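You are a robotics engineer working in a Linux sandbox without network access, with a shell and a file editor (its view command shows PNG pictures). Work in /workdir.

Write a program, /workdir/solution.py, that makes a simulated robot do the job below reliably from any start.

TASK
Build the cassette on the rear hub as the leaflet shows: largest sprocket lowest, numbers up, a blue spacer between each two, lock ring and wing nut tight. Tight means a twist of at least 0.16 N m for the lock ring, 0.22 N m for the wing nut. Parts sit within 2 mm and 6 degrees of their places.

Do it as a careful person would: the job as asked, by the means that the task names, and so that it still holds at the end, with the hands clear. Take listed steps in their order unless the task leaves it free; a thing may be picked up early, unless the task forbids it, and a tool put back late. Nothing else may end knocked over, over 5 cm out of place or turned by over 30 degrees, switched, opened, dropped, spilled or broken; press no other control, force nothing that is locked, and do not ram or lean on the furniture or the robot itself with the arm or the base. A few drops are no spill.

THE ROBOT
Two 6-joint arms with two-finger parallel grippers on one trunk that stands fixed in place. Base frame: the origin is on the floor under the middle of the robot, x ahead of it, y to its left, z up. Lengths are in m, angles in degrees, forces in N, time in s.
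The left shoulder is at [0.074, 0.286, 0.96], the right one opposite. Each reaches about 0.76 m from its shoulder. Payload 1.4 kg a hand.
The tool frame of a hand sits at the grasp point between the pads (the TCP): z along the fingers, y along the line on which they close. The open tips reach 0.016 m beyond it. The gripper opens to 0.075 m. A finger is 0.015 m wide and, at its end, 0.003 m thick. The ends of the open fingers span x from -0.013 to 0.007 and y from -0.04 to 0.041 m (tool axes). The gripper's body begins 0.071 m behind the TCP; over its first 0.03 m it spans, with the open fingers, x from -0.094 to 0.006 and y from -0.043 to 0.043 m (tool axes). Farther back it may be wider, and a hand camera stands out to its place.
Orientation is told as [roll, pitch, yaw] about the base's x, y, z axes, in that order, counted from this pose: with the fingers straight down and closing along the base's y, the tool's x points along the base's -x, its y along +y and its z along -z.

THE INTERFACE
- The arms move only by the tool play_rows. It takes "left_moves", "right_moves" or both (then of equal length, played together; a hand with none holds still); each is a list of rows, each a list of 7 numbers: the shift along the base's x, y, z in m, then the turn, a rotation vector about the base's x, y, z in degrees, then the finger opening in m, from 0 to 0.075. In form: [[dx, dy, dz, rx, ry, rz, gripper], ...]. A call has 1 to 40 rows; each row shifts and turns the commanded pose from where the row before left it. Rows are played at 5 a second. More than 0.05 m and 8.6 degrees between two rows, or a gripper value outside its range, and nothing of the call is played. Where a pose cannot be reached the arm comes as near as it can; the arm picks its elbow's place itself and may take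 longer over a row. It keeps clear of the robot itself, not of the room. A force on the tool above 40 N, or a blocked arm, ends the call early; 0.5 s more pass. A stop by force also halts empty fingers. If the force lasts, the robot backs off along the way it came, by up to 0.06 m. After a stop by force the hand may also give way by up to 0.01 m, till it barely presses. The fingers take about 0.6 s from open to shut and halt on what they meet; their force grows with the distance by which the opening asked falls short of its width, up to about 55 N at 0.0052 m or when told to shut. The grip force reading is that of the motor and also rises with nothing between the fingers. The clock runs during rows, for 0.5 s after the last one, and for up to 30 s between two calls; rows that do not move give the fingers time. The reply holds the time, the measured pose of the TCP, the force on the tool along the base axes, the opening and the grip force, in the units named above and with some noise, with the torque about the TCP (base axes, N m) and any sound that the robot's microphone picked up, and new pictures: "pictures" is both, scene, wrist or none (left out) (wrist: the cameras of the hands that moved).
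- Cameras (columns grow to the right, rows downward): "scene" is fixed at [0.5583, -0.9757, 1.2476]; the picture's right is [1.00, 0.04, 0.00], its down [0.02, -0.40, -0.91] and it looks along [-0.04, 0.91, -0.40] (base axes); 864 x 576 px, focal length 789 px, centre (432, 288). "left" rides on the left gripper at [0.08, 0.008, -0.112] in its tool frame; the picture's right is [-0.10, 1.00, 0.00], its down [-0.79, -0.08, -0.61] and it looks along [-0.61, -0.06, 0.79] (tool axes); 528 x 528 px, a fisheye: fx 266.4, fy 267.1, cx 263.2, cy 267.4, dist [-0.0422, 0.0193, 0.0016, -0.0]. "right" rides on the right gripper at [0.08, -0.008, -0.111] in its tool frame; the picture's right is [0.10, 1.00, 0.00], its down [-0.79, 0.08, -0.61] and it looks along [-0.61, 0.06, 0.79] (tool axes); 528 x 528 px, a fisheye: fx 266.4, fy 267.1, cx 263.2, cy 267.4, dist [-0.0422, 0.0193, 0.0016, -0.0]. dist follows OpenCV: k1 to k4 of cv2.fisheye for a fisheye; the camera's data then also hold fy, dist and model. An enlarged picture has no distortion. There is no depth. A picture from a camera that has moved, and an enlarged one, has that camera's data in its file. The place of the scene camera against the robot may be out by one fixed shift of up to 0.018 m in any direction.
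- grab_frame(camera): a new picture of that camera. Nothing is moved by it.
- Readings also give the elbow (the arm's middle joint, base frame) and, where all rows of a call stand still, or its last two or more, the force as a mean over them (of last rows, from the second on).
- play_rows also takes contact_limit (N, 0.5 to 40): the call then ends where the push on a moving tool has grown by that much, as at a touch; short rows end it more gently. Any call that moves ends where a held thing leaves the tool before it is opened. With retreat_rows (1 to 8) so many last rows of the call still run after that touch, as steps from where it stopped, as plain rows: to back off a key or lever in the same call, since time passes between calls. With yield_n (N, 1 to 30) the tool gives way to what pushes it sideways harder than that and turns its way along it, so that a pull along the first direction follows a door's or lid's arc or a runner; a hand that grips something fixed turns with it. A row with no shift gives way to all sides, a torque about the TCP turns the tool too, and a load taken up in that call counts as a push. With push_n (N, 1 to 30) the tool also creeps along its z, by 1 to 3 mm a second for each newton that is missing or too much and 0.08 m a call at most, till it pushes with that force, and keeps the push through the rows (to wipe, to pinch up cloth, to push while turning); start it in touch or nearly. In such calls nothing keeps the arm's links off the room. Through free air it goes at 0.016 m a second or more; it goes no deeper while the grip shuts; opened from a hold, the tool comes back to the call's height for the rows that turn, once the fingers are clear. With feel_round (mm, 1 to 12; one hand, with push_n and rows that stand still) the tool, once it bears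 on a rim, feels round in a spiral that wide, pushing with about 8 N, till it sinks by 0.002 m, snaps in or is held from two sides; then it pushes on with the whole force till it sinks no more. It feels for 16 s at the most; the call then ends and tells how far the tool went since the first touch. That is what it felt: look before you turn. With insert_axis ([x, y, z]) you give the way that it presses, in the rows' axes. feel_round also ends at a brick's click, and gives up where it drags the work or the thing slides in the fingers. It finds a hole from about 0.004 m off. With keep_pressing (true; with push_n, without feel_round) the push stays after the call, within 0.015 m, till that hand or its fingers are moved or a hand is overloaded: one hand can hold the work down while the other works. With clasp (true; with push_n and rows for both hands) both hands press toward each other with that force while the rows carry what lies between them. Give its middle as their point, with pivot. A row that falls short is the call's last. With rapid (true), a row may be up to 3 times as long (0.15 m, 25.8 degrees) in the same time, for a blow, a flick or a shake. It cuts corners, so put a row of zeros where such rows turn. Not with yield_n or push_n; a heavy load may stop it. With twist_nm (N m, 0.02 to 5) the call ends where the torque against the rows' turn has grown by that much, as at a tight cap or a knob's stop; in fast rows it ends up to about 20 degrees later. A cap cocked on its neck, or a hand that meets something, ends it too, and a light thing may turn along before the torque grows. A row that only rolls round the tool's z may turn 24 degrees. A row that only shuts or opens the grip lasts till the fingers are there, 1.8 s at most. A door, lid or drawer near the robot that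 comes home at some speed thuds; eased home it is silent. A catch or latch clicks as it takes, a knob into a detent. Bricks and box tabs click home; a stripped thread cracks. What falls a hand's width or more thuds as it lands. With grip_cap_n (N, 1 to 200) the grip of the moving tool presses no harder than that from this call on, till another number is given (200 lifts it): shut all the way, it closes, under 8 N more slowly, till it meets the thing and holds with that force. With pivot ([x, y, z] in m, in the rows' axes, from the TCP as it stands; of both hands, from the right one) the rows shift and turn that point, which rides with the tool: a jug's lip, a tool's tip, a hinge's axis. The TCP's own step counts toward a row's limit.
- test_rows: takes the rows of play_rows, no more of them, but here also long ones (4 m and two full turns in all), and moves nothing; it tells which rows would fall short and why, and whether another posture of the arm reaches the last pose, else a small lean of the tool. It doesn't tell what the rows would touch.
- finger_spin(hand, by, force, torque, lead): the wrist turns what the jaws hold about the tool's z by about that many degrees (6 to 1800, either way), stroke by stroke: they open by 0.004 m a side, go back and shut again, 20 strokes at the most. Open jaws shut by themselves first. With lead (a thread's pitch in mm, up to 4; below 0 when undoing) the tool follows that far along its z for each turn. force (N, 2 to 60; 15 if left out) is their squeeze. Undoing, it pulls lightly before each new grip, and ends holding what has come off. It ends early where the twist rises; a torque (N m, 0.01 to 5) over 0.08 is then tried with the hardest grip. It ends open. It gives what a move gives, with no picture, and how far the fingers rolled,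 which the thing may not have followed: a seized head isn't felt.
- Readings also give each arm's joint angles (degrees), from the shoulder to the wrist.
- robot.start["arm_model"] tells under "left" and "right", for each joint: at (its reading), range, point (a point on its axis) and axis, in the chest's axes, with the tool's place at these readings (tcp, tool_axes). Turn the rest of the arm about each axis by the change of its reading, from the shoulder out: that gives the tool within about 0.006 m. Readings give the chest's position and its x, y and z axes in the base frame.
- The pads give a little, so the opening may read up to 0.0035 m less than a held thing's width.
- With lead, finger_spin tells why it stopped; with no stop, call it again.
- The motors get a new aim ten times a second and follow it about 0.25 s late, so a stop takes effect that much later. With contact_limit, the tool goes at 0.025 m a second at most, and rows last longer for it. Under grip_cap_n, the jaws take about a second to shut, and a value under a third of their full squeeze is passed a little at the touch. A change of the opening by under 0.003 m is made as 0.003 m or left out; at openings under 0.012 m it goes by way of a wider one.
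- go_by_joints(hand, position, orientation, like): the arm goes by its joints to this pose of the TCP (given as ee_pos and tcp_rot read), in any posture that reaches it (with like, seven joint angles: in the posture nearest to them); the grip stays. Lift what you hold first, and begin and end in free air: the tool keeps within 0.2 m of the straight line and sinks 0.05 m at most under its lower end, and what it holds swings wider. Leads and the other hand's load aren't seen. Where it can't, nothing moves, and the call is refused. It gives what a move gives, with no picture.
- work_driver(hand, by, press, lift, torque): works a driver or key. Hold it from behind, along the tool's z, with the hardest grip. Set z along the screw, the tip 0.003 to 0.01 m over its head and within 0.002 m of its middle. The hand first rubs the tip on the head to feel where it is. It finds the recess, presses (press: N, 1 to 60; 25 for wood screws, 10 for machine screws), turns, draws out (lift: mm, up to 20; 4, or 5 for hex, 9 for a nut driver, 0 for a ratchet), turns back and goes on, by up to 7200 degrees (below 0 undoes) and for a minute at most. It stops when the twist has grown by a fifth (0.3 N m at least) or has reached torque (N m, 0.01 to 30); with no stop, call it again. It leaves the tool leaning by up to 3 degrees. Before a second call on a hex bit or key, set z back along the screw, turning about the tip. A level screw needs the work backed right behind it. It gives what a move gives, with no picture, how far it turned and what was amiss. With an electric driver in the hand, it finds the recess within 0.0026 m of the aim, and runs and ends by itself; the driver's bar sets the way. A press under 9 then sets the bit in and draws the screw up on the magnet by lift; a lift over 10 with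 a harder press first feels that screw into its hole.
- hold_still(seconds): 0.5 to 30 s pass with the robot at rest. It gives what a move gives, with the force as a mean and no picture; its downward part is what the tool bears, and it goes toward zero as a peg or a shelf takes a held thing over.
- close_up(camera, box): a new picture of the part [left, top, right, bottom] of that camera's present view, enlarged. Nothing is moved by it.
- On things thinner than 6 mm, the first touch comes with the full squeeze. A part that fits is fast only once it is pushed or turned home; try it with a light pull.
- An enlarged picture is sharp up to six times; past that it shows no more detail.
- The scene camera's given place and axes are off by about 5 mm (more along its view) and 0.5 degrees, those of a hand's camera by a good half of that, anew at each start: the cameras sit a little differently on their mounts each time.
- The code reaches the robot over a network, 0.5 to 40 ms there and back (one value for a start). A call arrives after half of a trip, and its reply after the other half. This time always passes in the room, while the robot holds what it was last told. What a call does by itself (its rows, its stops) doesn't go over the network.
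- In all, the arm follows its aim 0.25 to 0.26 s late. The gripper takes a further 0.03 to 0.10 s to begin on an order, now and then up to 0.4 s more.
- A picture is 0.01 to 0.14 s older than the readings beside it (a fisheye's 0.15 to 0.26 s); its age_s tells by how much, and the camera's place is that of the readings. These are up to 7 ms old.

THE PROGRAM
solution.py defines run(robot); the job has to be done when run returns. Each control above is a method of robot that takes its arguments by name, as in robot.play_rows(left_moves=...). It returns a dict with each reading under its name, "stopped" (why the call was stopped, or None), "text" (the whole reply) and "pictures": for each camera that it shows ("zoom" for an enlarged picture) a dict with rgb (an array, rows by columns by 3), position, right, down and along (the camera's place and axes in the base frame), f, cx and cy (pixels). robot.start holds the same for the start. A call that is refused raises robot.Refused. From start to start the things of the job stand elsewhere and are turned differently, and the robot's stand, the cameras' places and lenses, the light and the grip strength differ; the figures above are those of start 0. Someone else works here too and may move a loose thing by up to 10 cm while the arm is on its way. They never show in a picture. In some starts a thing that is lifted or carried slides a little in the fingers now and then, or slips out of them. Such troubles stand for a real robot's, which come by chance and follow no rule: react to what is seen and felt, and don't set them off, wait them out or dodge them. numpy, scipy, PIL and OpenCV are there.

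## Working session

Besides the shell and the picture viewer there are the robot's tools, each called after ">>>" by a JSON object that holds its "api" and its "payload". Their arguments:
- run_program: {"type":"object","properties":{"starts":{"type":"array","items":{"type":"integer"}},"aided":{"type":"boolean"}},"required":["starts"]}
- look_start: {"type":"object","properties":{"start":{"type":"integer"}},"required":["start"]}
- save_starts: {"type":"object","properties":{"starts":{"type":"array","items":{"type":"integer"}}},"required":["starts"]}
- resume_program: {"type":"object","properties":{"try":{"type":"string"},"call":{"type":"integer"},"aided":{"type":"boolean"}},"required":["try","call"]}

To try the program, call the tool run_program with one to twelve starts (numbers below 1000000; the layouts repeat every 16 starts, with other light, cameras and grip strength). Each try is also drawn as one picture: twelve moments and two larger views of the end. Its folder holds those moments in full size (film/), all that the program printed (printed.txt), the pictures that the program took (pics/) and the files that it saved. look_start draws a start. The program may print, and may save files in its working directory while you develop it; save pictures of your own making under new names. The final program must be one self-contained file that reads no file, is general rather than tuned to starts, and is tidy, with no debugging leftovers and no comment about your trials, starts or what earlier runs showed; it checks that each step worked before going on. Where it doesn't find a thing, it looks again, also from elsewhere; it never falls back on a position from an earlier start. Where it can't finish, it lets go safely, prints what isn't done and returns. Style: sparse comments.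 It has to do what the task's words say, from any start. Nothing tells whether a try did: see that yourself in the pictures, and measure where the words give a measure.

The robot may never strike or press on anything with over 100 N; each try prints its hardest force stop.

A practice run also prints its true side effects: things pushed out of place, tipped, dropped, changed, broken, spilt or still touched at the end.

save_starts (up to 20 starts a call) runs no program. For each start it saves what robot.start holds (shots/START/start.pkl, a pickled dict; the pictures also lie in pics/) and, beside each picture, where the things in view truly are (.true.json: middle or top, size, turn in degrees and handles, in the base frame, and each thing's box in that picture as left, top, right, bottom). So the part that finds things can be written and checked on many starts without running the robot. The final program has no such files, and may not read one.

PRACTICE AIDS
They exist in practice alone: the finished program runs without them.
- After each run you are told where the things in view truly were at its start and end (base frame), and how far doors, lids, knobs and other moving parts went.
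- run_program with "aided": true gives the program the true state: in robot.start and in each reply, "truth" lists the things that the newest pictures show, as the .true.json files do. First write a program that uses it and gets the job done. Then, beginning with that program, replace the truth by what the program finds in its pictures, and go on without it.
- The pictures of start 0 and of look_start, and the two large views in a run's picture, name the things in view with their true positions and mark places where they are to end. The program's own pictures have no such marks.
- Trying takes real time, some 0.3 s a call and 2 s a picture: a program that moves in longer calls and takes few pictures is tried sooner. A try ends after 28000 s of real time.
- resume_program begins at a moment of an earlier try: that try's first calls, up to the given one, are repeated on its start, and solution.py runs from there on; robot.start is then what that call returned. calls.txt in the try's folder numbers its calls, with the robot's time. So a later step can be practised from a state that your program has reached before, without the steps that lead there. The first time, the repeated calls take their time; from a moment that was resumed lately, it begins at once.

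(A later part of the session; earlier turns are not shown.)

```bash
cd /workdir; cat src/h_job.py src/k_screw.py
```

```text
# ---------------------------------------------------------------- fetching a part

ABOVE = 0.045


class Carrier(Bench):
    """The arms disagree by millimetres, so each keeps its own pose of the hub: its site."""

    def __init__(self, robot):
        super().__init__(robot)
        self.arm = self.part = self.hold = self.held = self.source = self.last_seen = None
        self.yaw, self.slant, self.clearings, self.tried = 0.0, 0.0, [], []

    @property
    def site(self):
        return self.sites.get(self.arm.name, self.hub)

    def floor(self, radius):
        """The height of the topmost fitted part that reaches beyond a radius."""
        return max((p.seat + p.height for p in self.built if p.radius > radius), default=-1.0)

    def at_hub(self, pose):
        return norm(pose.p[:2] - self.hub.p[:2]) < 0.03

    def dip(self):
        """How far the fingertips are to reach below the part."""
        part = self.part
        dip = 0.0 if part.height > 5 * MM else 4.5 * MM if is_wide(part) else 1.8 * MM if -8 * MM < part.seat < 0 else 3 * MM
        room = part.pose.p[2] - self.hub.p[2] - self.floor(part.radius) - 2.5 * MM
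        return np.clip(room, 0, dip) if self.at_hub(part.pose) else dip

    def dislike(self, arm, poses):
        """Counts against a grasp each one that failed with the fingers in the same places, or the hand turned the same way."""
        tool, cost = poses[0], 0
        for other, before in self.tried:
            cost += 25 * (abs(tool.R[:, 1] @ before.R[:, 1]) > cos(35) and norm((tool @ PAD - before @ PAD)[:2]) < 0.02)
            cost += 40 * (arm is other and norm(step(tool, before)[3:]) < 11)
        return cost

    def best_grasp(self, pose, onward, holds=holds_from_above):
        """The easiest way to take the part at a pose and go on with it: (arm, pose, hold, how), or None."""
        part, dip, best = self.part, self.dip(), (np.inf, None)
        leans = range(64, 93, 4) if pose.tilt > 60 else range(28 if is_wide(part) or is_winged(part) else 16, 77, 4)
        for lean, arm in itertools.product(leans, self.arms.values()):
            if lean < best[0]:
                room = self.room(arm, part, alone=True)
                if not self.at_hub(pose):
                    room.table = (pose @ part.hull)[:, 2].min() - dip - 3 * MM
                grasps = [([way @ hold.tool, (way @ hold.tool).shifted(ABOVE * Z)], hold.opening, (way, hold))
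                          for way in part.either_way_up(pose) for hold in holds(part, way, lean, dip)]
                cost, grasp = easiest(arm, room, grasps, functools.partial(self.dislike, arm))
                if grasp:
                    more, how = onward(arm, *grasp)
                    best = min(best, (lean + max(cost, more), (arm, *grasp, how)), key=lambda b: b[0])
        return best[1]

    def onto_hub(self, arm, _, hold):
        """The strain of holding the part over the hub, and its turn and slant there."""
        part = self.part
        turns = np.arange(0, 360, SPLINE if isinstance(part, Sprocket) else 10)
        for slant in (0,) if part.mouth or hold.by_faces else range(0, 25, 6):
            tool = Pose(R=rot(-slant * hold.tool.R[:, 1])) @ hold.tool
            choices = [([self.hub @ flat(z * Z, yaw) @ tool for z in (ABOVE, part.mouth + 6 * MM)], hold.opening, yaw)
                       for yaw in turns]
            cost, yaw = easiest(arm, Room(self.table, [], []), choices)
            if cost < np.inf:
                return cost + slant + (25 if slant and not is_wide(part) else 0), (yaw, slant)
        return np.inf, None

    def plan(self):
        """Chooses arm and hold for bringing the part to the hub; tells whether there are any."""
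        grasp = self.best_grasp(self.part.pose, self.onto_hub)
        if grasp:
            self.arm, self.part.pose, self.hold, (self.yaw, self.slant) = grasp
        return grasp is not None

    def free_places(self):
        """Where parts have stood, and a few clear places between the arms."""
        posts, places = self.room(self.arms["left"], alone=True).posts, [at[:2] for at in self.clearings]
        for y, x in itertools.product((0, 0.03, -0.03, 0.06, -0.06, 0.09, 0.12), np.arange(0.26, 0.45, 0.03)):
            if (cdist([(x, y)], posts[:, :2]) - posts[:, 2]).min() > 0.035 and all(norm(at - (x, y)) > 0.05 for at in places):
                places.append(np.array([x, y]))
        return places[:5]

    def move_within_reach(self):
        """Puts the part down again, turned or elsewhere, so that an arm can bring it to the hub; tells if it could."""
        part = self.part
        if self.best_grasp(part.pose, lambda *_: (0, None), holds_for_shifting) is None:
            return False
        middle = (part.pose @ part.middle)[:2]
        places = self.free_places() + [middle] if part.disturbed else [middle] + self.free_places()
        for place, turn in itertools.product(places, (0, 50, -50, 100, -100, 150, -150)):
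            move = flat(np.r_[place, 0], turn) @ Pose(np.r_[-middle, 0])

            def onward(arm, pose, hold):
                tool = move @ pose @ hold.tool
                return easiest(arm, self.room(arm, part, alone=True), [([tool, tool.shifted(ABOVE * Z)], hold.opening, 0)])

            grasp = (self.best_grasp(move @ part.pose, self.onto_hub)
                     and self.best_grasp(part.pose, onward, holds_for_shifting))
            if grasp:
                self.arm, part.pose, self.hold, _ = grasp
                self.pick()
                self.put_down(move @ self.source)
                return True
        return False

    def find_again(self):
        """Finds the part from above the place where it was seen."""
        arm, part = self.arm, self.part
        view, fits = arm.close_up(part.pose @ part.hull, 0.035), []
        guesses = part.turned(part.pose, 35 if is_lying(part, part.pose) else 15)
        for radius, tilt in ((0.016, 3), (0.035, 10)):
            if not any(part.stands_out(view, fit.pose) for fit in fits):
                fit = part.find([view], guesses, radius, tilt, [arm.blind()])
                fits += [fit] if fit.score > GOOD and part.has_colour(view, fit.pose) else []
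        if fits:
            found = max(fits, key=lambda fit: fit.score).pose
            twins = [p for p in self.to_do if p.name == part.name and p.pose is not None]
            min(twins, key=lambda p: norm(p.pose.p - found.p)).pose = part.pose
            part.pose = part.nearest(found, part.pose)
            return
        if not part.disturbed:  # its board may have been moved
            for other in self.to_do:
                other.pose = other.pose if other is part else None
        self.lose_sight()
        raise Failed(f"the {part.name} is not where it was")

    def lose_sight(self):
        part = self.part
        self.last_seen, part.pose, part.disturbed = part.pose.p, None, True

    def look_closely(self):
        """Finds the part between the fingers; gives the tool's pose for taking it."""
        arm, part = self.arm, self.part
        fit = part.refit(arm.close_up(part.pose @ part.hull, 8 * MM), [arm.blind()])
        log('close', '%.2f' % fit.score, brief(part.pose.inv @ fit.pose))
        if fit.score < GOOD:
            raise Failed(f"the {part.name} has moved")
        part.pose = fit.pose
        return self.grasp()

    def grasp(self):
        part = self.part
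        if is_lying(part, part.pose) and not part.period:
            self.hold = laid_low(part, part.pose, self.hold)
        elif is_lying(part, part.pose) and (self.hold.tool @ PAD)[0] * part.pose.R[2, 0] < -2.5 * MM:
            raise Failed(f"that side of the {part.name} rests on the bench")
        return part.pose @ self.hold.tool

    def close_in(self):
        """Brings the open fingers down round the part, as deep as the hold asks or what it lies on allows."""
        arm, part, hover = self.arm, self.part, self.dip() + 4 * MM
        play = (self.hold.opening - self.hold.width) / 2
        arm.glide(self.grasp().shifted((hover + 0.01) * Z))
        tool = self.look_closely()
        for attempt in range(4):
            for _ in range(3):
                arm.settle(tool.shifted(hover * Z), min(1.3 * MM, play / 3), 2 * MM)
                tool = self.look_closely()
                if norm((tool.p - arm.pose.p)[:2]) < 1.8 * MM and abs((tool.inv @ arm.pose.p)[1]) < 0.4 * play:
                    break
            free = arm.sink(arm.pose.p[2] - tool.p[2])
            log('  sank', free, step(tool, arm.pose) * [1e3, 1e3, 1e3, 1, 1, 1])
            if not free and arm.pose.p[2] - tool.p[2] > hover:
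                break
            fit = part.refit(arm.close_up(part.pose @ part.hull, 8 * MM), [arm.blind()])
            miss = (fit.pose @ self.hold.tool).inv @ arm.pose @ PAD - PAD
            log('  down', '%.2f' % fit.score, miss * 1000)
            beside = fit.score > 0.4 and abs(miss[1]) < play - 0.4 * MM
            if beside and (max(abs(miss[0]), -miss[2]) < (2.7 + attempt) * MM or attempt == 2):
                part.pose = fit.pose
                return
            arm.glide(tool.shifted((hover + 4 * MM) * Z))
            tool = self.look_closely()
        raise Failed(f"something keeps the fingers from the {part.name}")

    def approach(self, tool):
        """Goes to a place above a pose, with the way down to it clear of the other arm."""
        self.make_room(self.arm, [tool])
        self.go(self.arm, tool.shifted(ABOVE * Z))

    def pick(self):
        arm, part = self.arm, self.part
        arm.grip(self.hold.opening)
        self.tried.append((arm, part.pose @ self.hold.tool))
        self.approach(part.pose @ self.hold.tool)
        self.tried.pop()
        self.find_again()
        on_stand = part.height < 5 * MM and not part.disturbed
        if on_stand and part.pose.tilt < 6:
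            part.pose = arm.learn_tilt(part.pose, 0.04 / part.radius)
        self.tried.append((arm, self.grasp()))
        self.close_in()
        if isinstance(part, Tall):
            arm.grip(0, 6)
        arm.grip(0, self.hold.force)
        self.source, self.held = part.pose, arm.pose.inv @ part.pose
        log('  w %.1f of %.1f' % (arm.width * 1000, self.hold.width * 1000))
        if abs(arm.width + 1.5 * MM - self.hold.width) > 3.5 * MM:
            raise Failed(f"the fingers missed the {part.name}")
        if on_stand:
            self.stands.append(np.array([*part.pose.p[:2], part.radius, 0, part.pose.p[2]]))
        elif not part.disturbed:
            self.clearings.append(part.pose @ part.middle)
        self.lose_sight()
        arm.load = self.held @ part.hull
        arm.glide((self.source @ self.hold.tool).shifted(ABOVE * Z), 0.3)
        self.see_held(arm.close_up(arm.pose @ arm.load, 8 * MM), [])

    def put_down(self, pose):
        """Sets the held part down at a pose."""
        arm, part, tool = self.arm, self.part, pose @ self.held.inv
        self.approach(tool)
        arm.settle(tool.shifted(9 * MM * Z), 1.0 * MM, 2 * MM)
        arm.sink(arm.pose.p[2] - tool.p[2] + 9 * MM)
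        part.pose, self.tried = arm.pose @ self.held, []
        arm.release(self.hold.opening)
        arm.glide(tool.shifted(ABOVE * Z))

    def see_held(self, view, others):
        """Finds how the part sits in the fingers."""
        arm, part = self.arm, self.part
        guess, slack, others = arm.pose @ self.held, (4, 4, 2 if part.period else 0.01), [arm.blind(), *others]
        fit = locate([view], part.shape, [guess], 4 * MM, slack, others)
        if fit.score < 0.6:
            swung = [guess.turned(a * arm.pose.R[:, 1], arm.pose @ PAD) for a in range(-15, 16, 3)]
            fit = max(fit, locate([view], part.shape, swung, 6 * MM, slack, others, tries=8), key=lambda fit: fit.score)
        log('  held', '%.2f' % fit.score, brief(guess.inv @ fit.pose), 'w %.1f' % (arm.width * 1000), 'corner', (fit.pose.inv @ arm.pose @ CORNER) * 1000)
        if fit.score < 0.4:
            raise Failed(f"the {part.name} is not in the fingers")
        self.held = arm.pose.inv @ fit.pose

    def tool_for(self, pose):
        """The tool's pose that brings the held part to a pose in the hub's frame."""
        return self.site @ pose @ self.held.inv

    def see_site(self, view, radius, pose):
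        """Finds the hub with the working hand's camera, past the part at this pose."""
        arm, slack = self.arm, 2 if radius > 8 * MM else 0.5
        fit = locate([view], self.stack(), [self.site], radius, [slack] * 3, [arm.blind(), (self.part.shape, pose)], tries=5)
        log('  site', '%.2f' % fit.score, brief(self.site.inv @ fit.pose))
        if fit.score < 0.3:
            raise Failed("the hub is not where it was")
        self.sites[arm.name] = arm.learn_tilt(fit.pose, 0.6) if slack > 1 and fit.score > 0.6 else fit.pose

    def sight(self, radius=5 * MM):
        """The held part's pose in the hub's frame."""
        arm = self.arm
        arm.rest()
        view = arm.close_up(np.vstack([arm.pose @ arm.load, self.site @ HEAD]), radius)
        self.see_held(view, [(self.stack(), self.site)])
        self.see_site(view, radius, arm.pose @ self.held)
        log('    at', brief(self.site.inv @ arm.pose @ self.held), arm.force)
        return self.site.inv @ arm.pose @ self.held

    def at(self, height):
        pose = flat(height * Z, self.yaw)
        return pose @ Pose(R=rot(-self.slant * self.hold.tool.R[:, 1])) if self.slant else pose

    def bring(self):
        self.approach(self.tool_for(self.at(0)))
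        self.sight(0.012 if self.arm.name in self.sites else 0.03)


# ---------------------------------------------------------------- threads

Sweep = collections.namedtuple("Sweep", "arm lean middle half")
SLIP = 24.0


class Screwer(Plater):
    """Poses and turns are in the hub's frame. A grip on the nut's body slips a while before it meets the wings."""

    sweep, sweeps = None, ()

    def find_sweeps(self):
        """For each arm and lean, how far to either side the hand can point while it holds the part."""
        part, sweeps = self.part, []
        for arm, lean in itertools.product(self.arms.values(), range(10, 61, 5)):
            site, tool, half = self.sites.get(arm.name, self.hub), cross_hold(part, 0, lean).tool, 0
            middle = azimuth(site.p - arm.base) - site.yaw
            while half < 95 and all(arm.reach(site @ flat(part.thread.start * Z, middle + way * (half + 5)) @ tool)[1] > 4.5
                                    for way in (1, -1)):
                half += 5
            sweeps += [Sweep(arm, lean, middle, half)] if half >= 20 else []
        if not sweeps:
            raise Failed(f"no arm can turn the {part.name}")
        return sweeps

    def plan_running(self, pose):
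        """The sweep for the longest strokes, and the turn in which the hand takes the part."""
        def gain(sweep):
            stroke = 90 * ((2 * sweep.half - 5) // 90) + sweep.half / 5 if is_winged(self.part) else 2 * sweep.half
            return stroke - sweep.lean / 2 - 3 * max(sweep.lean - 45, 0)

        sweep = max(self.sweeps, key=gain)
        first = sweep.middle + sweep.half
        return sweep, first - (first - pose.yaw) % 90 * is_winged(self.part)

    def plan_tightening(self, pose):
        """The sweep and turn for a short stroke with a firm hold."""
        def gain(choice):
            sweep, turn, slips = choice
            room, over = sweep.half + turn - SLIP * slips, turn + 3 - sweep.half
            change = (sweep != self.sweep) + (sweep.arm is not self.arm)
            return min(room, 30) - 10 * max(over, 0) - 6 * slips - sweep.lean / 5 - 4 * change

        if is_winged(self.part):
            choices = [(sweep, wrap(pose.yaw + grip - sweep.middle, 180), grip == 0) for sweep in self.sweeps for grip in (0, 90)]
        else:
            choices = [(sweep, 15, False) for sweep in self.sweeps]
        sweep, turn, _ = max(choices, key=gain)
        return sweep, sweep.middle + turn

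    def see_on_thread(self, pose, radius=5 * MM):
        """Looks between the open fingers at the part on its thread; gives its pose."""
        arm, part = self.arm, self.part
        view = arm.close_up(self.site @ np.vstack([HEAD, pose @ part.hull]), radius)
        self.see_site(view, radius, self.site @ pose)
        guesses = [self.site @ turn for turn in part.turned(pose, 28)]
        fit = locate([view], part.shape, guesses, 3 * MM, (2, 2, 5), [arm.blind(), (self.stack(), self.site)])
        found = self.on_axis(self.site.inv @ part.nearest(fit.pose, self.site @ pose), arm)
        log('  thread', '%.2f' % fit.score, brief(found))
        if fit.score < 0.4 or not self.is_on_thread(found):
            raise Failed(f"the {part.name} is not on its thread")
        return flat(found.p[2] * Z, found.yaw if is_winged(part) else pose.yaw)

    def is_on_thread(self, pose):
        return norm(pose.p[:2]) < 1.8 * MM and pose.tilt < 5 and pose.p[2] < self.part.thread.start + 1.2 * MM

    def come_round(self, pose, sweep, turn):
        """Brings the open fingers round the part, pointing in a turn; gives its pose as seen from there."""
        part, arm = self.part, sweep.arm
        pose = pose if is_winged(part) else flat(pose.p, turn)
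        grip = int(round(turn - pose.yaw)) % 360
        self.hold = cross_hold(part, grip, sweep.lean)
        self.held, self.hold.opening = self.hold.tool.inv, 2 * part.shape.radius + 0.024

        def tools(first, last, count):
            return [self.tool_for(flat(pose.p, t - grip)) for t in np.linspace(first, last, count)]

        if sweep == self.sweep:
            arm.rest_aim()
            pointing = wrap(azimuth(self.site.R.T @ arm.target.R[:, 1]) - 90 - sweep.middle)
            arm.follow(tools(sweep.middle + pointing, turn, 12))
        else:
            log('STROKES', arm.name, sweep.lean, 2 * sweep.half)
            self.lift_off()
            self.arm, self.sweep, self.loose = arm, sweep, [self.hub @ pose @ part.hull]
            arm.grip(self.hold.opening)
            self.make_room(arm, tools(sweep.middle - sweep.half, sweep.middle + sweep.half, 5))
            self.go(arm, self.tool_for(pose).shifted(0.03 * Z))
            self.loose = []
            pose = self.see_on_thread(pose, 0.012 if arm.name in self.sites else 0.03)
            arm.glide(self.tool_for(pose))
        return self.see_on_thread(pose)

    def lift_off(self):
        if self.sweep:
            self.arm.glide(self.arm.target.shifted(ABOVE * Z))

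    def run_down(self, pose, angle, press):
        """Takes the part and turns it clockwise; tells whether the twist stopped it."""
        arm, pitch = self.arm, self.part.thread.pitch
        rows = ramp((0, 0), (0, press, 3 * bool(press)), (angle, press, int(angle / 7) + 1), (angle, 0, 2 * bool(press)))
        arm.grip(0, 22)
        arm.trace([self.pushing(flat(pose.p - a / 360 * pitch * Z, pose.yaw - a), -force * Z) for a, force in rows],
                  twist_nm=0.15)
        return "torque" in (arm.stopped or "")

    def tighten(self, pose, angle, wanted):
        """Takes the part and turns it in small steps up to a twist; gives the twists, less the joints' friction."""
        arm = self.arm

        def moment_at(turn):
            arm.trace([self.tool_for(flat(pose.p, pose.yaw - turn))], grip_cap_n=50)
            log('   step', '%.0f %.1f' % (turn, wrap(pose.yaw - (self.site.inv @ arm.pose @ self.held).yaw)), arm.force, arm.torque, '%.2f' % (arm.torque + np.cross(arm.pose.p - self.site @ pose.p, arm.force))[2], 'w %.1f' % (arm.width * 1000))
            return (arm.torque + np.cross(arm.pose.p - self.site @ pose.p, arm.force))[2]

        friction = np.mean([abs(moment_at(turn)) for turn in (-6, -4, -2, 0)])
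        arm.grip(0, 50)
        width, moments, twists = arm.width, [friction], [0]
        for turn in np.arange(2, angle, 2):
            moments.append(moment_at(turn))
            if arm.stopped or is_winged(self.part) and arm.width < width - MM:  # the pads slide off the wings
                break
            twists.append(np.mean(moments[-2:]) - friction)
            if twists[-1] > wanted:
                break
        return twists

    def has_caught(self, pose):
        """Whether the gripped nut is still on its thread; if it has come off, it is put on again."""
        self.arm.load, self.yaw, self.slant = self.held @ self.part.hull, pose.yaw, 0.0
        found = self.on_axis(self.sight(7 * MM), self.arm)
        log('  CAUGHT', self.is_on_thread(found), brief(found))
        if not self.is_on_thread(found):
            self.put_on()
        return self.is_on_thread(found)

    def screw(self, pose):
        """Runs the part down its thread stroke by stroke and tightens it; gives its pose."""
        part, (start, pitch, tight) = self.part, self.part.thread
        self.sweep, self.sweeps, snug, engaged, surplus = None, self.find_sweeps(), False, 0, 0.2
        for _ in range(80):
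            loose = engaged < 200 and pose.p[2] > start - 1.8 * MM
            snug = snug and not loose
            sweep, turn = self.plan_tightening(pose) if snug else self.plan_running(pose)
            expected, pose = pose, self.come_round(pose, sweep, turn)
            if is_winged(part) and abs(wrap(pose.yaw - expected.yaw)) > 10:  # it has stayed behind the fingers
                snug = pose.p[2] < part.seat + 2 * MM
                continue
            arm, angle = self.arm, turn - sweep.middle + sweep.half
            arm.settle(self.tool_for(pose), 1.3 * MM, 1.8 * MM, 3)
            before, is_tight = arm.read, False
            if snug:
                twists = self.tighten(pose, min(angle, 56), tight + surplus)
                snug, is_tight = max(twists) > 0.12, twists[-1] > tight + surplus
                surplus = max(surplus - 0.03 * snug, 0.1)
            else:
                snug = self.run_down(pose, angle, 3.0 * loose)
            turned = angle / 2 - wrap(Pose(R=arm.read.R @ before.R.T).yaw + angle / 2)
            log('  twist', '%.0f of %.0f' % (turned, angle), snug, '%.2f' % (twists[-1] if is_tight else 0), arm.force, arm.torque, 'w %.1f' % (arm.width * 1000))
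            pose = flat(pose.p - turned / 360 * pitch * Z, pose.yaw - turned)
            engaged = 0 if loose and is_winged(part) and not self.has_caught(pose) else engaged + turned
            arm.release(self.hold.opening)
            pose = self.see_on_thread(pose) if snug else pose
            if is_tight and pose.p[2] < part.seat + 1.2 * MM:
                self.lift_off()
                return pose
        raise Failed(f"the {part.name} does not get tight")
```

```bash
cd /workdir; sed -n 455,500p runs/051_start505/log.txt | cut -c1-200; cat runs/051_start505/printed.txt | tail
```

```text
[p268 1227.6s] ===== spacer left lean 16 yaw 60 slant 0
[p270 1240.9s] close 0.73 [1.16 0.35 0.24] yaw 0.0 tilt [-0.04  0.14]
[p270 1243.5s]       settle 0 [-0.71 -1.15 -2.11 -0.27  0.32  0.1 ]
[p270 1245.5s]       settle 1 [ 0.59 -1.65 -0.91 -0.26 -0.08 -0.25]
[p270 1247.4s]       settle 2 [ 0.09 -0.25  0.19  0.06 -0.05  0.1 ]
[p271 1248.1s] close 0.71 [-1.15 -0.29 -0.12] yaw 0.0 tilt [-0.02 -0.02]
[p271 1252.5s]   sank True [ 1.52  0.31 -0.95 -0.25 -0.23 -0.09]
[p272 1253.2s]   down 0.69 [-1.01 -0.4   1.7 ]
[p272 1255.0s]   w 40.1 of 42.0
[p273 1258.1s]   held 0.90 [-0.39 -0.19  0.38] yaw -0.0 tilt [0.16 0.15] w 40.1 corner [-3.68 -1.   -4.29]
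[p274 1262.5s]   held 0.88 [-0.24  0.    0.24] yaw -0.0 tilt [-0.01  0.03] w 40.1 corner [-3.44 -1.   -4.53]
[p274 1262.5s]   site 0.61 [-2.68 -1.52  1.28] yaw -0.3 tilt [ 0.31 -0.19]
[p274 1262.5s]     at [ 2.87  0.08 43.51] yaw 60.2 tilt [-0.42  0.17] [-2.   0.6 -1. ]
[p275 1265.8s]   held 0.91 [ 0.06  0.03 -0.01] yaw 0.0 tilt [ 0.01 -0.02] w 40.1 corner [-3.5  -1.04 -4.52]
[p275 1265.8s]   site 0.55 [0.21 0.61 0.18] yaw 0.3 tilt [-0.08  0.2 ]
[p275 1265.8s]     at [ 0.89 -1.97  7.12] yaw 59.4 tilt [-0.43  0.19] [ 2.  -2.2 -0.4]
[p275 1269.9s]       settle 0 [-0.81 -1.77 -0.2  -0.18  0.03  0.07]
[p275 1271.8s]       settle 1 [-1.51 -1.07 -4.   -0.21  0.25  0.03]
[p276 1278.4s]   held 0.81 [-0.01 -0.04 -0.03] yaw 0.0 tilt [-0.07  0.01] w 40.1 corner [-3.49 -0.99 -4.48]
[p276 1278.4s]   site 0.53 [ 0.81 -0.62 -0.89] yaw -0.1 tilt [-0.04 -0.05]
[p276 1278.4s]     at [ 0.11  0.34 -5.33] yaw 60.0 tilt [-0.25 -0.12] [ 2.2 -0.6  2.9]
[p277 1286.3s]   eye 0.84 0.50 [  0.11   0.28 -10.64] yaw 59.6 tilt [-0.28  0.17] hub [-2.27  1.19  0.  ] [ 1.7 -0.8  0. ]
[p277 1286.3s] SEAT spacer [-0.09  0.09  0.17] yaw 59.6 tilt [-0.28  0.17]
[p277 1286.3s] CK 1121 p13
[p277 1286.3s] ===== 14-tooth sprocket left lean 24 yaw 0.0 slant 0
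[p279 1294.9s] close 0.85 [-0.65  0.95 -0.7 ] yaw 0.1 tilt [-0.03 -0.04]
[p279 1297.6s]       settle 0 [ 3.22 -5.79  7.04 -0.93 -1.06  0.3 ]
[p279 1299.5s]       settle 1 [ 0.32 -2.89  4.14 -0.68 -0.26 -0.13]
[p279 1301.4s]       settle 2 [ 1.32 -0.99  2.14 -0.46 -0.41  0.1 ]
[p279 1303.3s]       settle 3 [ 0.42 -0.59  1.74 -0.22 -0.22  0.14]
[p280 1304.0s] close 0.84 [ 1.27 -1.02  0.69] yaw -0.1 tilt [-0.01 -0.03]
[p280 1306.4s]   sank True [-0.09  2.4   0.71  0.19  0.14 -0.  ]
[p281 1307.1s]   down 0.83 [ 0.75  1.63 -1.15]
[p281 1309.0s]   w 59.0 of 60.6
[p282 1312.2s]   held 0.94 [-0.89  0.27  1.28] yaw 0.4 tilt [0.04 0.2 ] w 59.0 corner [-3.07 -2.2  -1.64]
[p283 1315.3s]   held 0.90 [ 0.11  0.04 -0.14] yaw 0.0 tilt [0.   0.01] w 59.0 corner [-3.18 -2.24 -1.5 ]
[p283 1315.3s]   site 0.70 [0.06 0.1  0.04] yaw 0.0 tilt [-0.38 -0.36]
[p283 1315.3s]     at [ 2.03 -0.35 46.08] yaw 0.2 tilt [0.51 0.04] [-0.7 -0.2  0.7]
[p284 1318.1s]   held 0.90 [-0.1  -0.04  0.13] yaw -0.0 tilt [-0.01 -0.01] w 59.0 corner [-3.08 -2.2  -1.64]
[p284 1318.1s]   site 0.67 [ 0.55  0.43 -0.36] yaw 0.0 tilt [0.01 0.02]
[p284 1318.1s]     at [-0.04 -1.92 11.75] yaw 0.3 tilt [ 0.05 -0.01] [-1.3 -0.5 -0.3]
[p284 1321.7s]       settle 0 [-1.46 -1.09 -1.96 -0.2   0.45 -0.08]
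[p284 1323.6s]       settle 1 [ 0.44 -0.39 -1.06 -0.07  0.09  0.14]
[p285 1329.3s]   held 0.81 [ 0.06  0.04 -0.01] yaw -0.0 tilt [ 0.83 -0.82] w 59.0 corner [-3.16 -2.27 -1.55]
[p285 1329.3s]   site 0.66 [ 0.84 -0.95  0.34] yaw -0.0 tilt [ 0.19 -0.02]
[p285 1329.3s]     at [-0.37 -0.08 -7.21] yaw 0.0 tilt [ 0.54 -1.02] [-0.5  1.4  0. ]
```

```bash
cd /workdir; for r in runs/051_*; do for p in "guard" "32-tooth" "28-tooth" "washer" "sleeve"; do grep -B1 "SEAT.*$p" $r/log.txt | tail -2 | head -1 | cut -c15-110 | sed "s/^/$p /"; done; done | sort; cat src/c_parts.py | sed -n 120,240p
```

```text
28-tooth   eye 0.55 0.56 [ -0.7   -0.82 -30.33] yaw 0.2 tilt [-0.16  0.19] hub [-2.19  1.87 -0.  ] [ 1.7 
28-tooth   eye 0.60 0.53 [ -0.47  -0.7  -30.65] yaw 0.4 tilt [-0.23  0.24] hub [-2.34  2.15 -0.  ] [ 1.3 
28-tooth   eye 0.61 0.50 [  0.78   0.24 -30.93] yaw 79.3 tilt [-0.18 -0.24] hub [ 0.57 -0.61 -0.  ] [ 0.4
28-tooth   eye 0.61 0.59 [  0.1   -0.22 -30.93] yaw -40.0 tilt [-0.22  0.16] hub [ 1.52 -1.07 -0.  ] [ 1.
28-tooth   eye 0.63 0.54 [ -0.87  -0.96 -30.53] yaw -0.1 tilt [-0.16  0.2 ] hub [-1.78  1.64 -0.  ] [ 0.9
28-tooth   eye 0.63 0.65 [ -0.23  -0.45 -30.67] yaw -79.2 tilt [-0.14  0.12] hub [-0.77  0.42 -0.  ] [ 1.
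28-tooth   eye 0.64 0.56 [ -0.32  -0.64 -30.65] yaw 0.3 tilt [-0.28  0.07] hub [ 1.15 -0.62 -0.  ] [ 2.  
28-tooth   eye 0.64 0.59 [ -0.29  -0.47 -30.67] yaw 0.1 tilt [-0.18  0.24] hub [ 0.13  0.18 -0.  ] [ 1.6 
28-tooth   eye 0.66 0.53 [ -0.38  -0.88 -30.37] yaw 0.3 tilt [-0.21  0.13] hub [ 0.9   0.31 -0.  ] [ 1.1 
28-tooth   eye 0.66 0.61 [ -0.42  -1.22 -30.28] yaw -79.5 tilt [-0.14  0.13] hub [1.28 0.85 0.  ] [ 0.9  
28-tooth   eye 0.67 0.53 [  0.28  -0.24 -31.05] yaw -0.7 tilt [-0.1   0.22] hub [-3.    2.01 -0.  ] [ 1.7
28-tooth   eye 0.68 0.53 [ -0.34  -0.63 -30.81] yaw 0.3 tilt [-0.18  0.13] hub [-1.88  1.09 -0.  ] [ 2.  
32-tooth   eye 0.82 0.63 [  0.9   -0.17 -35.6 ] yaw 79.5 tilt [-0.26 -0.34] hub [ 0.68 -0.86 -0.  ] [ 1.2
32-tooth   eye 0.83 0.65 [ -0.77  -0.76 -35.36] yaw -0.4 tilt [-0.2   0.35] hub [-2.02  2.05 -0.  ] [ 2. 
32-tooth   eye 0.85 0.59 [ -0.91  -0.72 -35.54] yaw 0.6 tilt [-0.29  0.14] hub [ 2.17 -0.58 -0.  ] [ 0.4 
32-tooth   eye 0.85 0.62 [ -0.79  -0.49 -35.67] yaw -0.8 tilt [-0.09  0.27] hub [-2.47  2.28 -0.  ] [ 1.4
32-tooth   eye 0.86 0.73 [ -1.59  -0.87 -35.03] yaw 0.6 tilt [-0.16  0.26] hub [-1.98  1.93 -0.  ] [ 1.3 
32-tooth   eye 0.87 0.71 [ -0.65  -0.78 -35.03] yaw -0.6 tilt [-0.17  0.16] hub [-0.76  1.03 -0.  ] [ 1.2
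32-tooth   eye 0.89 0.66 [ -0.69  -0.75 -35.55] yaw 0.4 tilt [-0.25  0.19] hub [-1.37  1.11 -0.  ] [ 0.8 
32-tooth  eye 0.82 0.64 [ -0.79  -1.42 -34.8 ] yaw -79.6 tilt [-0.16  0.19] hub [ 0.58  0.02 -0.  ] [ 1.1
32-tooth  eye 0.82 0.74 [ -1.05  -1.13 -34.77] yaw 40.5 tilt [-0.22  0.28] hub [-2.46  2.01 -0.  ] [ 2.  
32-tooth  eye 0.83 0.66 [ -0.82  -1.34 -35.13] yaw 0.2 tilt [-0.3   0.17] hub [ 1.56  0.06 -0.  ] [ 1.2  
32-tooth  eye 0.86 0.66 [ -0.78  -1.02 -35.14] yaw -0.5 tilt [-0.33  0.12] hub [ 1.72 -1.   -0.  ] [ 1.1 
32-tooth  eye 0.89 0.58 [ -0.86  -0.74 -35.51] yaw -0.2 tilt [-0.27  0.28] hub [-1.    0.98 -0.  ] [ 2.4 
guard   eye 0.97 0.76 [  0.48   0.9  -39.12] yaw 100.0 tilt [-0.18  0.17] hub [-1.22  0.76  0.  ] [ 1.
guard  eye 0.92 0.62 [ -1.01   0.66 -39.45] yaw -180.0 tilt [-0.14 -0.28] hub [ 0.52 -0.65 -0.  ] [ 1.
guard  eye 0.93 0.61 [  0.45   0.9  -39.45] yaw 80.0 tilt [-0.23  0.23] hub [-2.2   1.33 -0.  ] [ 1.9 
guard  eye 0.94 0.54 [  0.56   0.75 -39.15] yaw 90.0 tilt [-0.21  0.24] hub [-2.4   1.66 -0.  ] [ 0.7 
guard  eye 0.95 0.67 [  0.49   0.96 -39.37] yaw 80.0 tilt [-0.24  0.26] hub [-1.95  1.44  0.  ] [ 1.4 
guard  eye 0.95 0.67 [  0.83   0.59 -39.27] yaw 80.0 tilt [-0.25  0.25] hub [-1.9   1.18 -0.  ] [ 1.2 
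guard  eye 0.95 0.70 [  0.32   0.66 -38.99] yaw 70.0 tilt [-0.28  0.14] hub [ 1.7 -0.3  0. ] [ 1.5  1.
guard  eye 0.95 0.74 [  0.78   1.25 -39.55] yaw 70.0 tilt [-0.2   0.16] hub [ 1.06 -0.67  0.  ] [ 0.1 
guard  eye 0.96 0.74 [  0.28   1.04 -39.  ] yaw 70.0 tilt [-0.16  0.14] hub [-0.12  0.54  0.  ] [ 0.1 
guard  eye 0.96 0.74 [  1.04   0.98 -39.39] yaw 70.0 tilt [-0.29  0.14] hub [ 0.82 -0.67  0.  ] [ 1.4 
guard  eye 0.97 0.73 [  0.22   1.   -39.07] yaw 80.0 tilt [-0.19  0.12] hub [-0.4   0.34  0.  ] [ 1.8 
guard  eye 0.97 0.76 [  0.7    1.38 -39.62] yaw 80.0 tilt [-0.18  0.2 ] hub [-0.29  0.17  0.  ] [ 0.4 
sleeve    eye 0.75 0.45 [ 0.5  -0.42 -7.85] yaw -120.1 tilt [-0.58 -0.87] hub [ 1.93  0.28 -0.  ] [1.6 
sleeve    eye 0.75 0.57 [-1.29 -2.57 -6.94] yaw 140.5 tilt [-0.66  0.48] hub [2.9  1.03 0.  ] [ 0.4  1.
sleeve    eye 0.78 0.47 [-0.67 -1.7  -7.68] yaw -140.0 tilt [-1.04  0.83] hub [-0.64  0.07 -0.  ] [-2.5
sleeve    eye 0.79 0.54 [-1.49 -1.84 -6.94] yaw 159.1 tilt [-0.93  0.78] hub [-0.53  0.09 -0.  ] [ 4.5 
sleeve    eye 0.80 0.47 [-1.1  -1.85 -6.93] yaw -129.8 tilt [-0.64  0.69] hub [ 1.32 -1.01  0.  ] [ 0.6
sleeve    eye 0.82 0.43 [-1.53 -1.68 -7.45] yaw 129.8 tilt [-0.8   0.99] hub [-2.23  0.94  0.  ] [ 0.4 
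sleeve    eye 0.84 0.45 [-1.89 -1.47 -7.22] yaw -148.3 tilt [-0.63  0.92] hub [-0.29  0.08 -0.  ] [-0.2
sleeve    eye 0.87 0.46 [-0.75 -1.28 -7.83] yaw -150.7 tilt [-0.96  0.65] hub [-0.26 -0.35 -0.  ] [-3.9
sleeve    eye 0.87 0.49 [-0.92 -1.93 -7.44] yaw 131.0 tilt [-0.87  0.67] hub [ 0.39 -0.49 -0.  ] [ 1.7 
sleeve    eye 0.89 0.46 [-0.69 -0.69 -8.06] yaw 129.8 tilt [-0.61  0.73] hub [-0.97 -0.09  0.  ] [ 1.1 
sleeve    eye 0.90 0.42 [-1.29 -0.98 -7.85] yaw 150.7 tilt [-0.69  0.93] hub [-0.21 -0.27  0.  ] [ 2.2 
sleeve    eye 0.90 0.47 [-1.35 -1.19 -7.93] yaw 129.4 tilt [-0.75  0.86] hub [-1.14  0.14 -0.  ] [ 1.9 
washer    eye 0.75 0.44 [-1.03 -1.55 18.39] yaw 109.0 tilt [-0.67  0.92] hub [-2.17  1.56 -0.  ] [1.2 0
washer    eye 0.75 0.45 [-0.55 -0.96 18.04] yaw 109.9 tilt [-0.8   0.85] hub [-2.64  1.52 -0.  ] [-0.3 
washer    eye 0.81 0.31 [-1.15 -1.32 18.38] yaw 110.2 tilt [-0.46  0.62] hub [-1.95  1.68 -0.  ] [ 0.5 
washer    eye 0.81 0.48 [ 0.22  0.53 17.37] yaw -140.1 tilt [-0.47 -0.82] hub [ 1.75  0.31 -0.  ] [1.6 
washer    eye 0.81 0.59 [-0.18 -0.25 17.71] yaw 111.5 tilt [-0.57  0.57] hub [-1.8   1.28 -0.  ] [2.8 0
washer    eye 0.82 0.42 [-0.23 -0.81 17.94] yaw 119.8 tilt [-0.49  0.57] hub [-2.1   1.02 -0.  ] [ 0.4 
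washer    eye 0.83 0.49 [-1.37 -0.95 18.26] yaw 120.5 tilt [-0.94  0.42] hub [ 2.54  0.94 -0.  ] [ 0.4 
washer    eye 0.84 0.44 [-0.63 -0.11 17.76] yaw 110.4 tilt [-0.52  0.52] hub [-2.75  1.5   0.  ] [ 0.  
washer    eye 0.84 0.46 [-0.86  0.08 17.78] yaw 129.3 tilt [-0.51  0.51] hub [-0.79  0.45  0.  ] [ 1.9 
washer    eye 0.87 0.40 [-1.53 -0.93 18.86] yaw 120.0 tilt [-0.73  0.6 ] hub [0.41 0.46 0.  ] [-0.9  1.
washer    eye 0.87 0.43 [-1.06 -0.39 18.01] yaw 120.0 tilt [-0.5  0.6] hub [-0.6   0.08 -0.  ] [ 1.1 -0
washer    eye 0.87 0.54 [-0.65 -0.75 18.19] yaw 120.0 tilt [-0.5   0.52] hub [ 0.34 -0.54 -0.  ] [ 1.7 
    """A part that may have fallen over. tone: 1 if it is bluer than the wood, -1 if yellower."""

    def __init__(self, name, bodies, seat, period, stand, tone, mouth, thread=None):
        super().__init__(name, bodies, seat, period, stand, mouth=mouth, thread=thread)
        self.tone = tone

    def either_way_up(self, pose):
        return [pose] if self.period else [pose, pose @ Pose(self.height * Z, rot(180 * X))]

    def postures(self, point):
        middle = Pose(-self.middle)
        tips = [(45, 0), (68, 0), (90, 0), (90, 17), (90, -17), (112, 0), (135, 0)] if self.period else [(90, 0)]
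        return self.turned(flat(point) @ middle, apart=2.5 * MM) + [
            flat(point, yaw) @ Pose(R=rot(X * tip) @ rot(Z * roll)) @ middle
            for tip, roll in tips for yaw in range(0, 360 if self.period else 180, 15)]

    def spots(self, view, point, _):
        tone = blueness(cv2.GaussianBlur(view.smooth, (0, 0), 1))
        wood = tone[(view.smooth[..., 0] > view.smooth[..., 1]) & (tone < -0.25)]
        odd = (tone - np.median(np.r_[wood, 0])) * self.tone > 0.22
        odd = cv2.morphologyEx(odd.astype(np.uint8), cv2.MORPH_OPEN, np.ones((4, 4)))
        _, _, boxes, middles = cv2.connectedComponentsWithStats(cv2.dilate(odd, np.ones((5, 5))))
        size, found = view.pixel_size(point), []
        for box, middle in zip(boxes[1:], middles[1:]):
            off = (middle - view.project(point)) * [size, -size]
            fill = box[4] * size ** 2 / (self.shape.radius * 2 * self.hull[:, 2].max())
            if abs(off).max() < 0.075 and 0.25 < fill < 2 and box[2:4].max() * size < 2 * self.shape.radius + 0.025:
                found.append((0.2 - abs(off).max(), self.postures(point + np.r_[off, 0.01])))
        return found

    def stands_out(self, view, pose):
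        inside = pose @ (np.vstack([0.7 * self.radius * RING + Z * self.height * share for share in (0.3, 0.7)]))
        around = pose @ self.middle + (self.shape.radius + 0.01) * heading(np.arange(0, 360, 15))
        inside, around = (np.median(blueness(sample(view.smooth, view.project(p)[None]))) for p in (inside, around))
        return (inside - around) * self.tone > 0.2

    def find(self, views, guesses, radius, _, others=()):
        slack = (12, 12, 12 if self.period else 0.01)
        return locate(views, self.shape, guesses, radius, slack, others, tries=6)

    def refit(self, view, others):
        rolls, slack = (0, -17, 17) if self.period and self.pose.tilt > 60 else (0,), (4, 4, 4 if self.period else 0.01)
        fits = [locate([view], self.shape, [self.pose @ flat(0 * Z, roll)], 6 * MM, slack, others) for roll in rolls]
        return max(fits, key=lambda fit: fit.score + 0.02 * (fit is fits[0]))


def all_parts():
    parts = [Part("spoke guard", [Prism(0, 2, 68.5, 17.6)], -38)]
    for k, teeth in enumerate((32, 28, 24, 21, 18, 16, 14, 12)):
        if k:
            parts.append(Part("spacer", [Prism(0, 3, 21.0, 17.6, step=0.7, bevel=0.5)], 4.73 * k - 38.95, stand=23,
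                              colour=lambda r, g, b: b > 0.95 * r))
        parts.append(Sprocket(teeth, 4.73 * k - 36))
    ring = [Prism(0, 8.9, 20.2 + 0.42 * cos(30 * ANGLES), 10.45, step=0.7), Prism(-4.2, 0, 14.0, 10.45, levels=(0,))]
    wing = zip((7.7, 20.85, 22.35, 24.6, 24, 21.8, 16.65, 14.7, 7.7), (2.1, 8.8, 10.65, 19.6, 21.7, 22.9, 22.95, 22, 11.3))
    wing = np.array([(r, y, z) for r, z in wing for y in (-1.76, 1.76)])
    nut = [Prism(0, 12, 9.3, 5.5, step=0.5, bevel=0.2), Block(wing), Block(wing * [-1, 1, 1])]
    return parts + [
        Part("lock ring", ring, 1.3, 12, stand=13, colour=lambda r, g, b: r - g > 2 * (g - b) + 15, mouth=5.5,
             thread=Thread(5.5 * MM, 1.05 * MM, 0.16)),
        Tall("sleeve", [Prism(0, 25.6, 8.4, 5.5, step=0.5, bevel=0.25)], -8.5, 0, stand=3, tone=-1, mouth=28.5),
        Part("washer", [Prism(0, 2, 10.9, 5.45, step=0.5, bevel=0.3)], 17, stand=22, mouth=28.5),
        Tall("wing nut", nut, 19, 180, stand=9, tone=1, mouth=28.5, thread=Thread(25.2 * MM, 1.0 * MM, 0.22))]


AXLE_TOP, HUB_HEIGHT = 0.0285, 0.15
AXLE = [Prism(-8, 26.2, 4.93, levels=()), Prism(26.2, 28.5, 4.05, step=0.4, levels=(1,))]
FREEHUB = [Prism(-38, -1.5, notched(9, 5.7, 17.4, 15.0), step=0.7), Prism(-38, -12, 16.0, levels=(0,)),
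           Prism(-12, 0, 16.0, 13.6, levels=(1,), bevel=0.45)]
SPOKES = [(24.5 * heading(a), 1.25) for a in np.arange(16) * 22.5]
FLANGE = [Prism(-43.6, -38, 21.03), Prism(-46.9, -43.6, 29.05, holes=SPOKES)]
BARREL = [Prism(-98, -46.8, 17.0, levels=()), Prism(-130, -101.3, 19.0, levels=())]
FOOT = Prism(-150, -130, oblong(130, 100), step=3, levels=(1,), bevel=0.5)
LOWER = [Prism(-101.3, -98, 29.05, holes=SPOKES), FOOT]
HUB_POSTS = MM * np.array([(0, 0, 5, 0, 28), (0, 0, 17.5, -38, 0), (0, 0, 30, -130, -38)] + [
    (x, y, 18, -150, -130) for x in (-50, -25, 0, 25, 50) for y in (-35, -12, 12, 35)])
HEAD = np.vstack([0.02 * RING - 0.03 * Z, AXLE_TOP * Z])
RIBS = Shape(FREEHUB[:1], [*AXLE, *FREEHUB[1:], *FLANGE])


def green_feet(view, point):
    """Green oblongs in an overhead view that may be the hub's foot: (misfit, pose of the hub)."""
    red, green, blue = view.smooth.transpose(2, 0, 1)
    mask = ((green > 1.12 * red + 2) & (green > blue)).astype(np.uint8)
    size, found = view.pixel_size(point), []
    for outline in cv2.findContours(mask, cv2.RETR_EXTERNAL, cv2.CHAIN_APPROX_SIMPLE)[0]:
        middle, sides, angle = cv2.minAreaRect(outline)
        misfit = norm(np.sort(sides) * size - [0.10, 0.13])
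        if misfit < 0.05:
            at = point + np.r_[(middle - view.project(point)) * [size, -size], -FOOT.high]
            found.append((misfit, flat(at, -angle)))
    return found


# ---------------------------------------------------------------- the hand, in tool axes

TIP = [(4.5, 0, 16), (-5, 0, 16), (4.5, 2.9, 16), (-5, 2.9, 16), (5, 0, -4), (-21.5, 0, -4), (5, 7.3, -4), (-21.5, 4, -4)]
ROOT = [(5, 0, -3), (-20, 0, -3), (5, 7.2, -3), (-20, 4, -3), (6, 0, -66), (-74, 0, -66), (6, 25, -66), (-74, 10, -66)]
TIPS, ROOTS = ({s: Block(np.array(corners) * [1, s, 1], 0.3) for s in (1, -1)} for corners in (TIP, ROOT))
PALM = [Block(itertools.product((-94, 6), (-43, 43), (-101, -60)), 3),
        Block([(-44 + 32 * cos(a), 32 * sin(a), z) for a in range(0, 360, 45) for z in (-200, -101)], 3)]
CAMERA = [Block(itertools.product((76, 100), (-14, 14), (-136, -109)), 3),
          Block(itertools.product((-12, 76), (-5, 5), (-130, -120)), 3)]
CORNER = np.array([6.8, 0.0, 16.2]) * MM


def hand_shape(width):
    tips, roots = ([Placed(blocks[s], Pose(Y * s * width / 2)) for s in (1, -1)] for blocks in (TIPS, ROOTS))
    return Shape(tips, roots + PALM)


def hand_points(width):
    fingers = [blocks[s].points + Y * s * width / 2 for blocks in (TIPS, ROOTS) for s in (1, -1)]
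    return np.vstack(fingers + [block.points for block in PALM + CAMERA])
```

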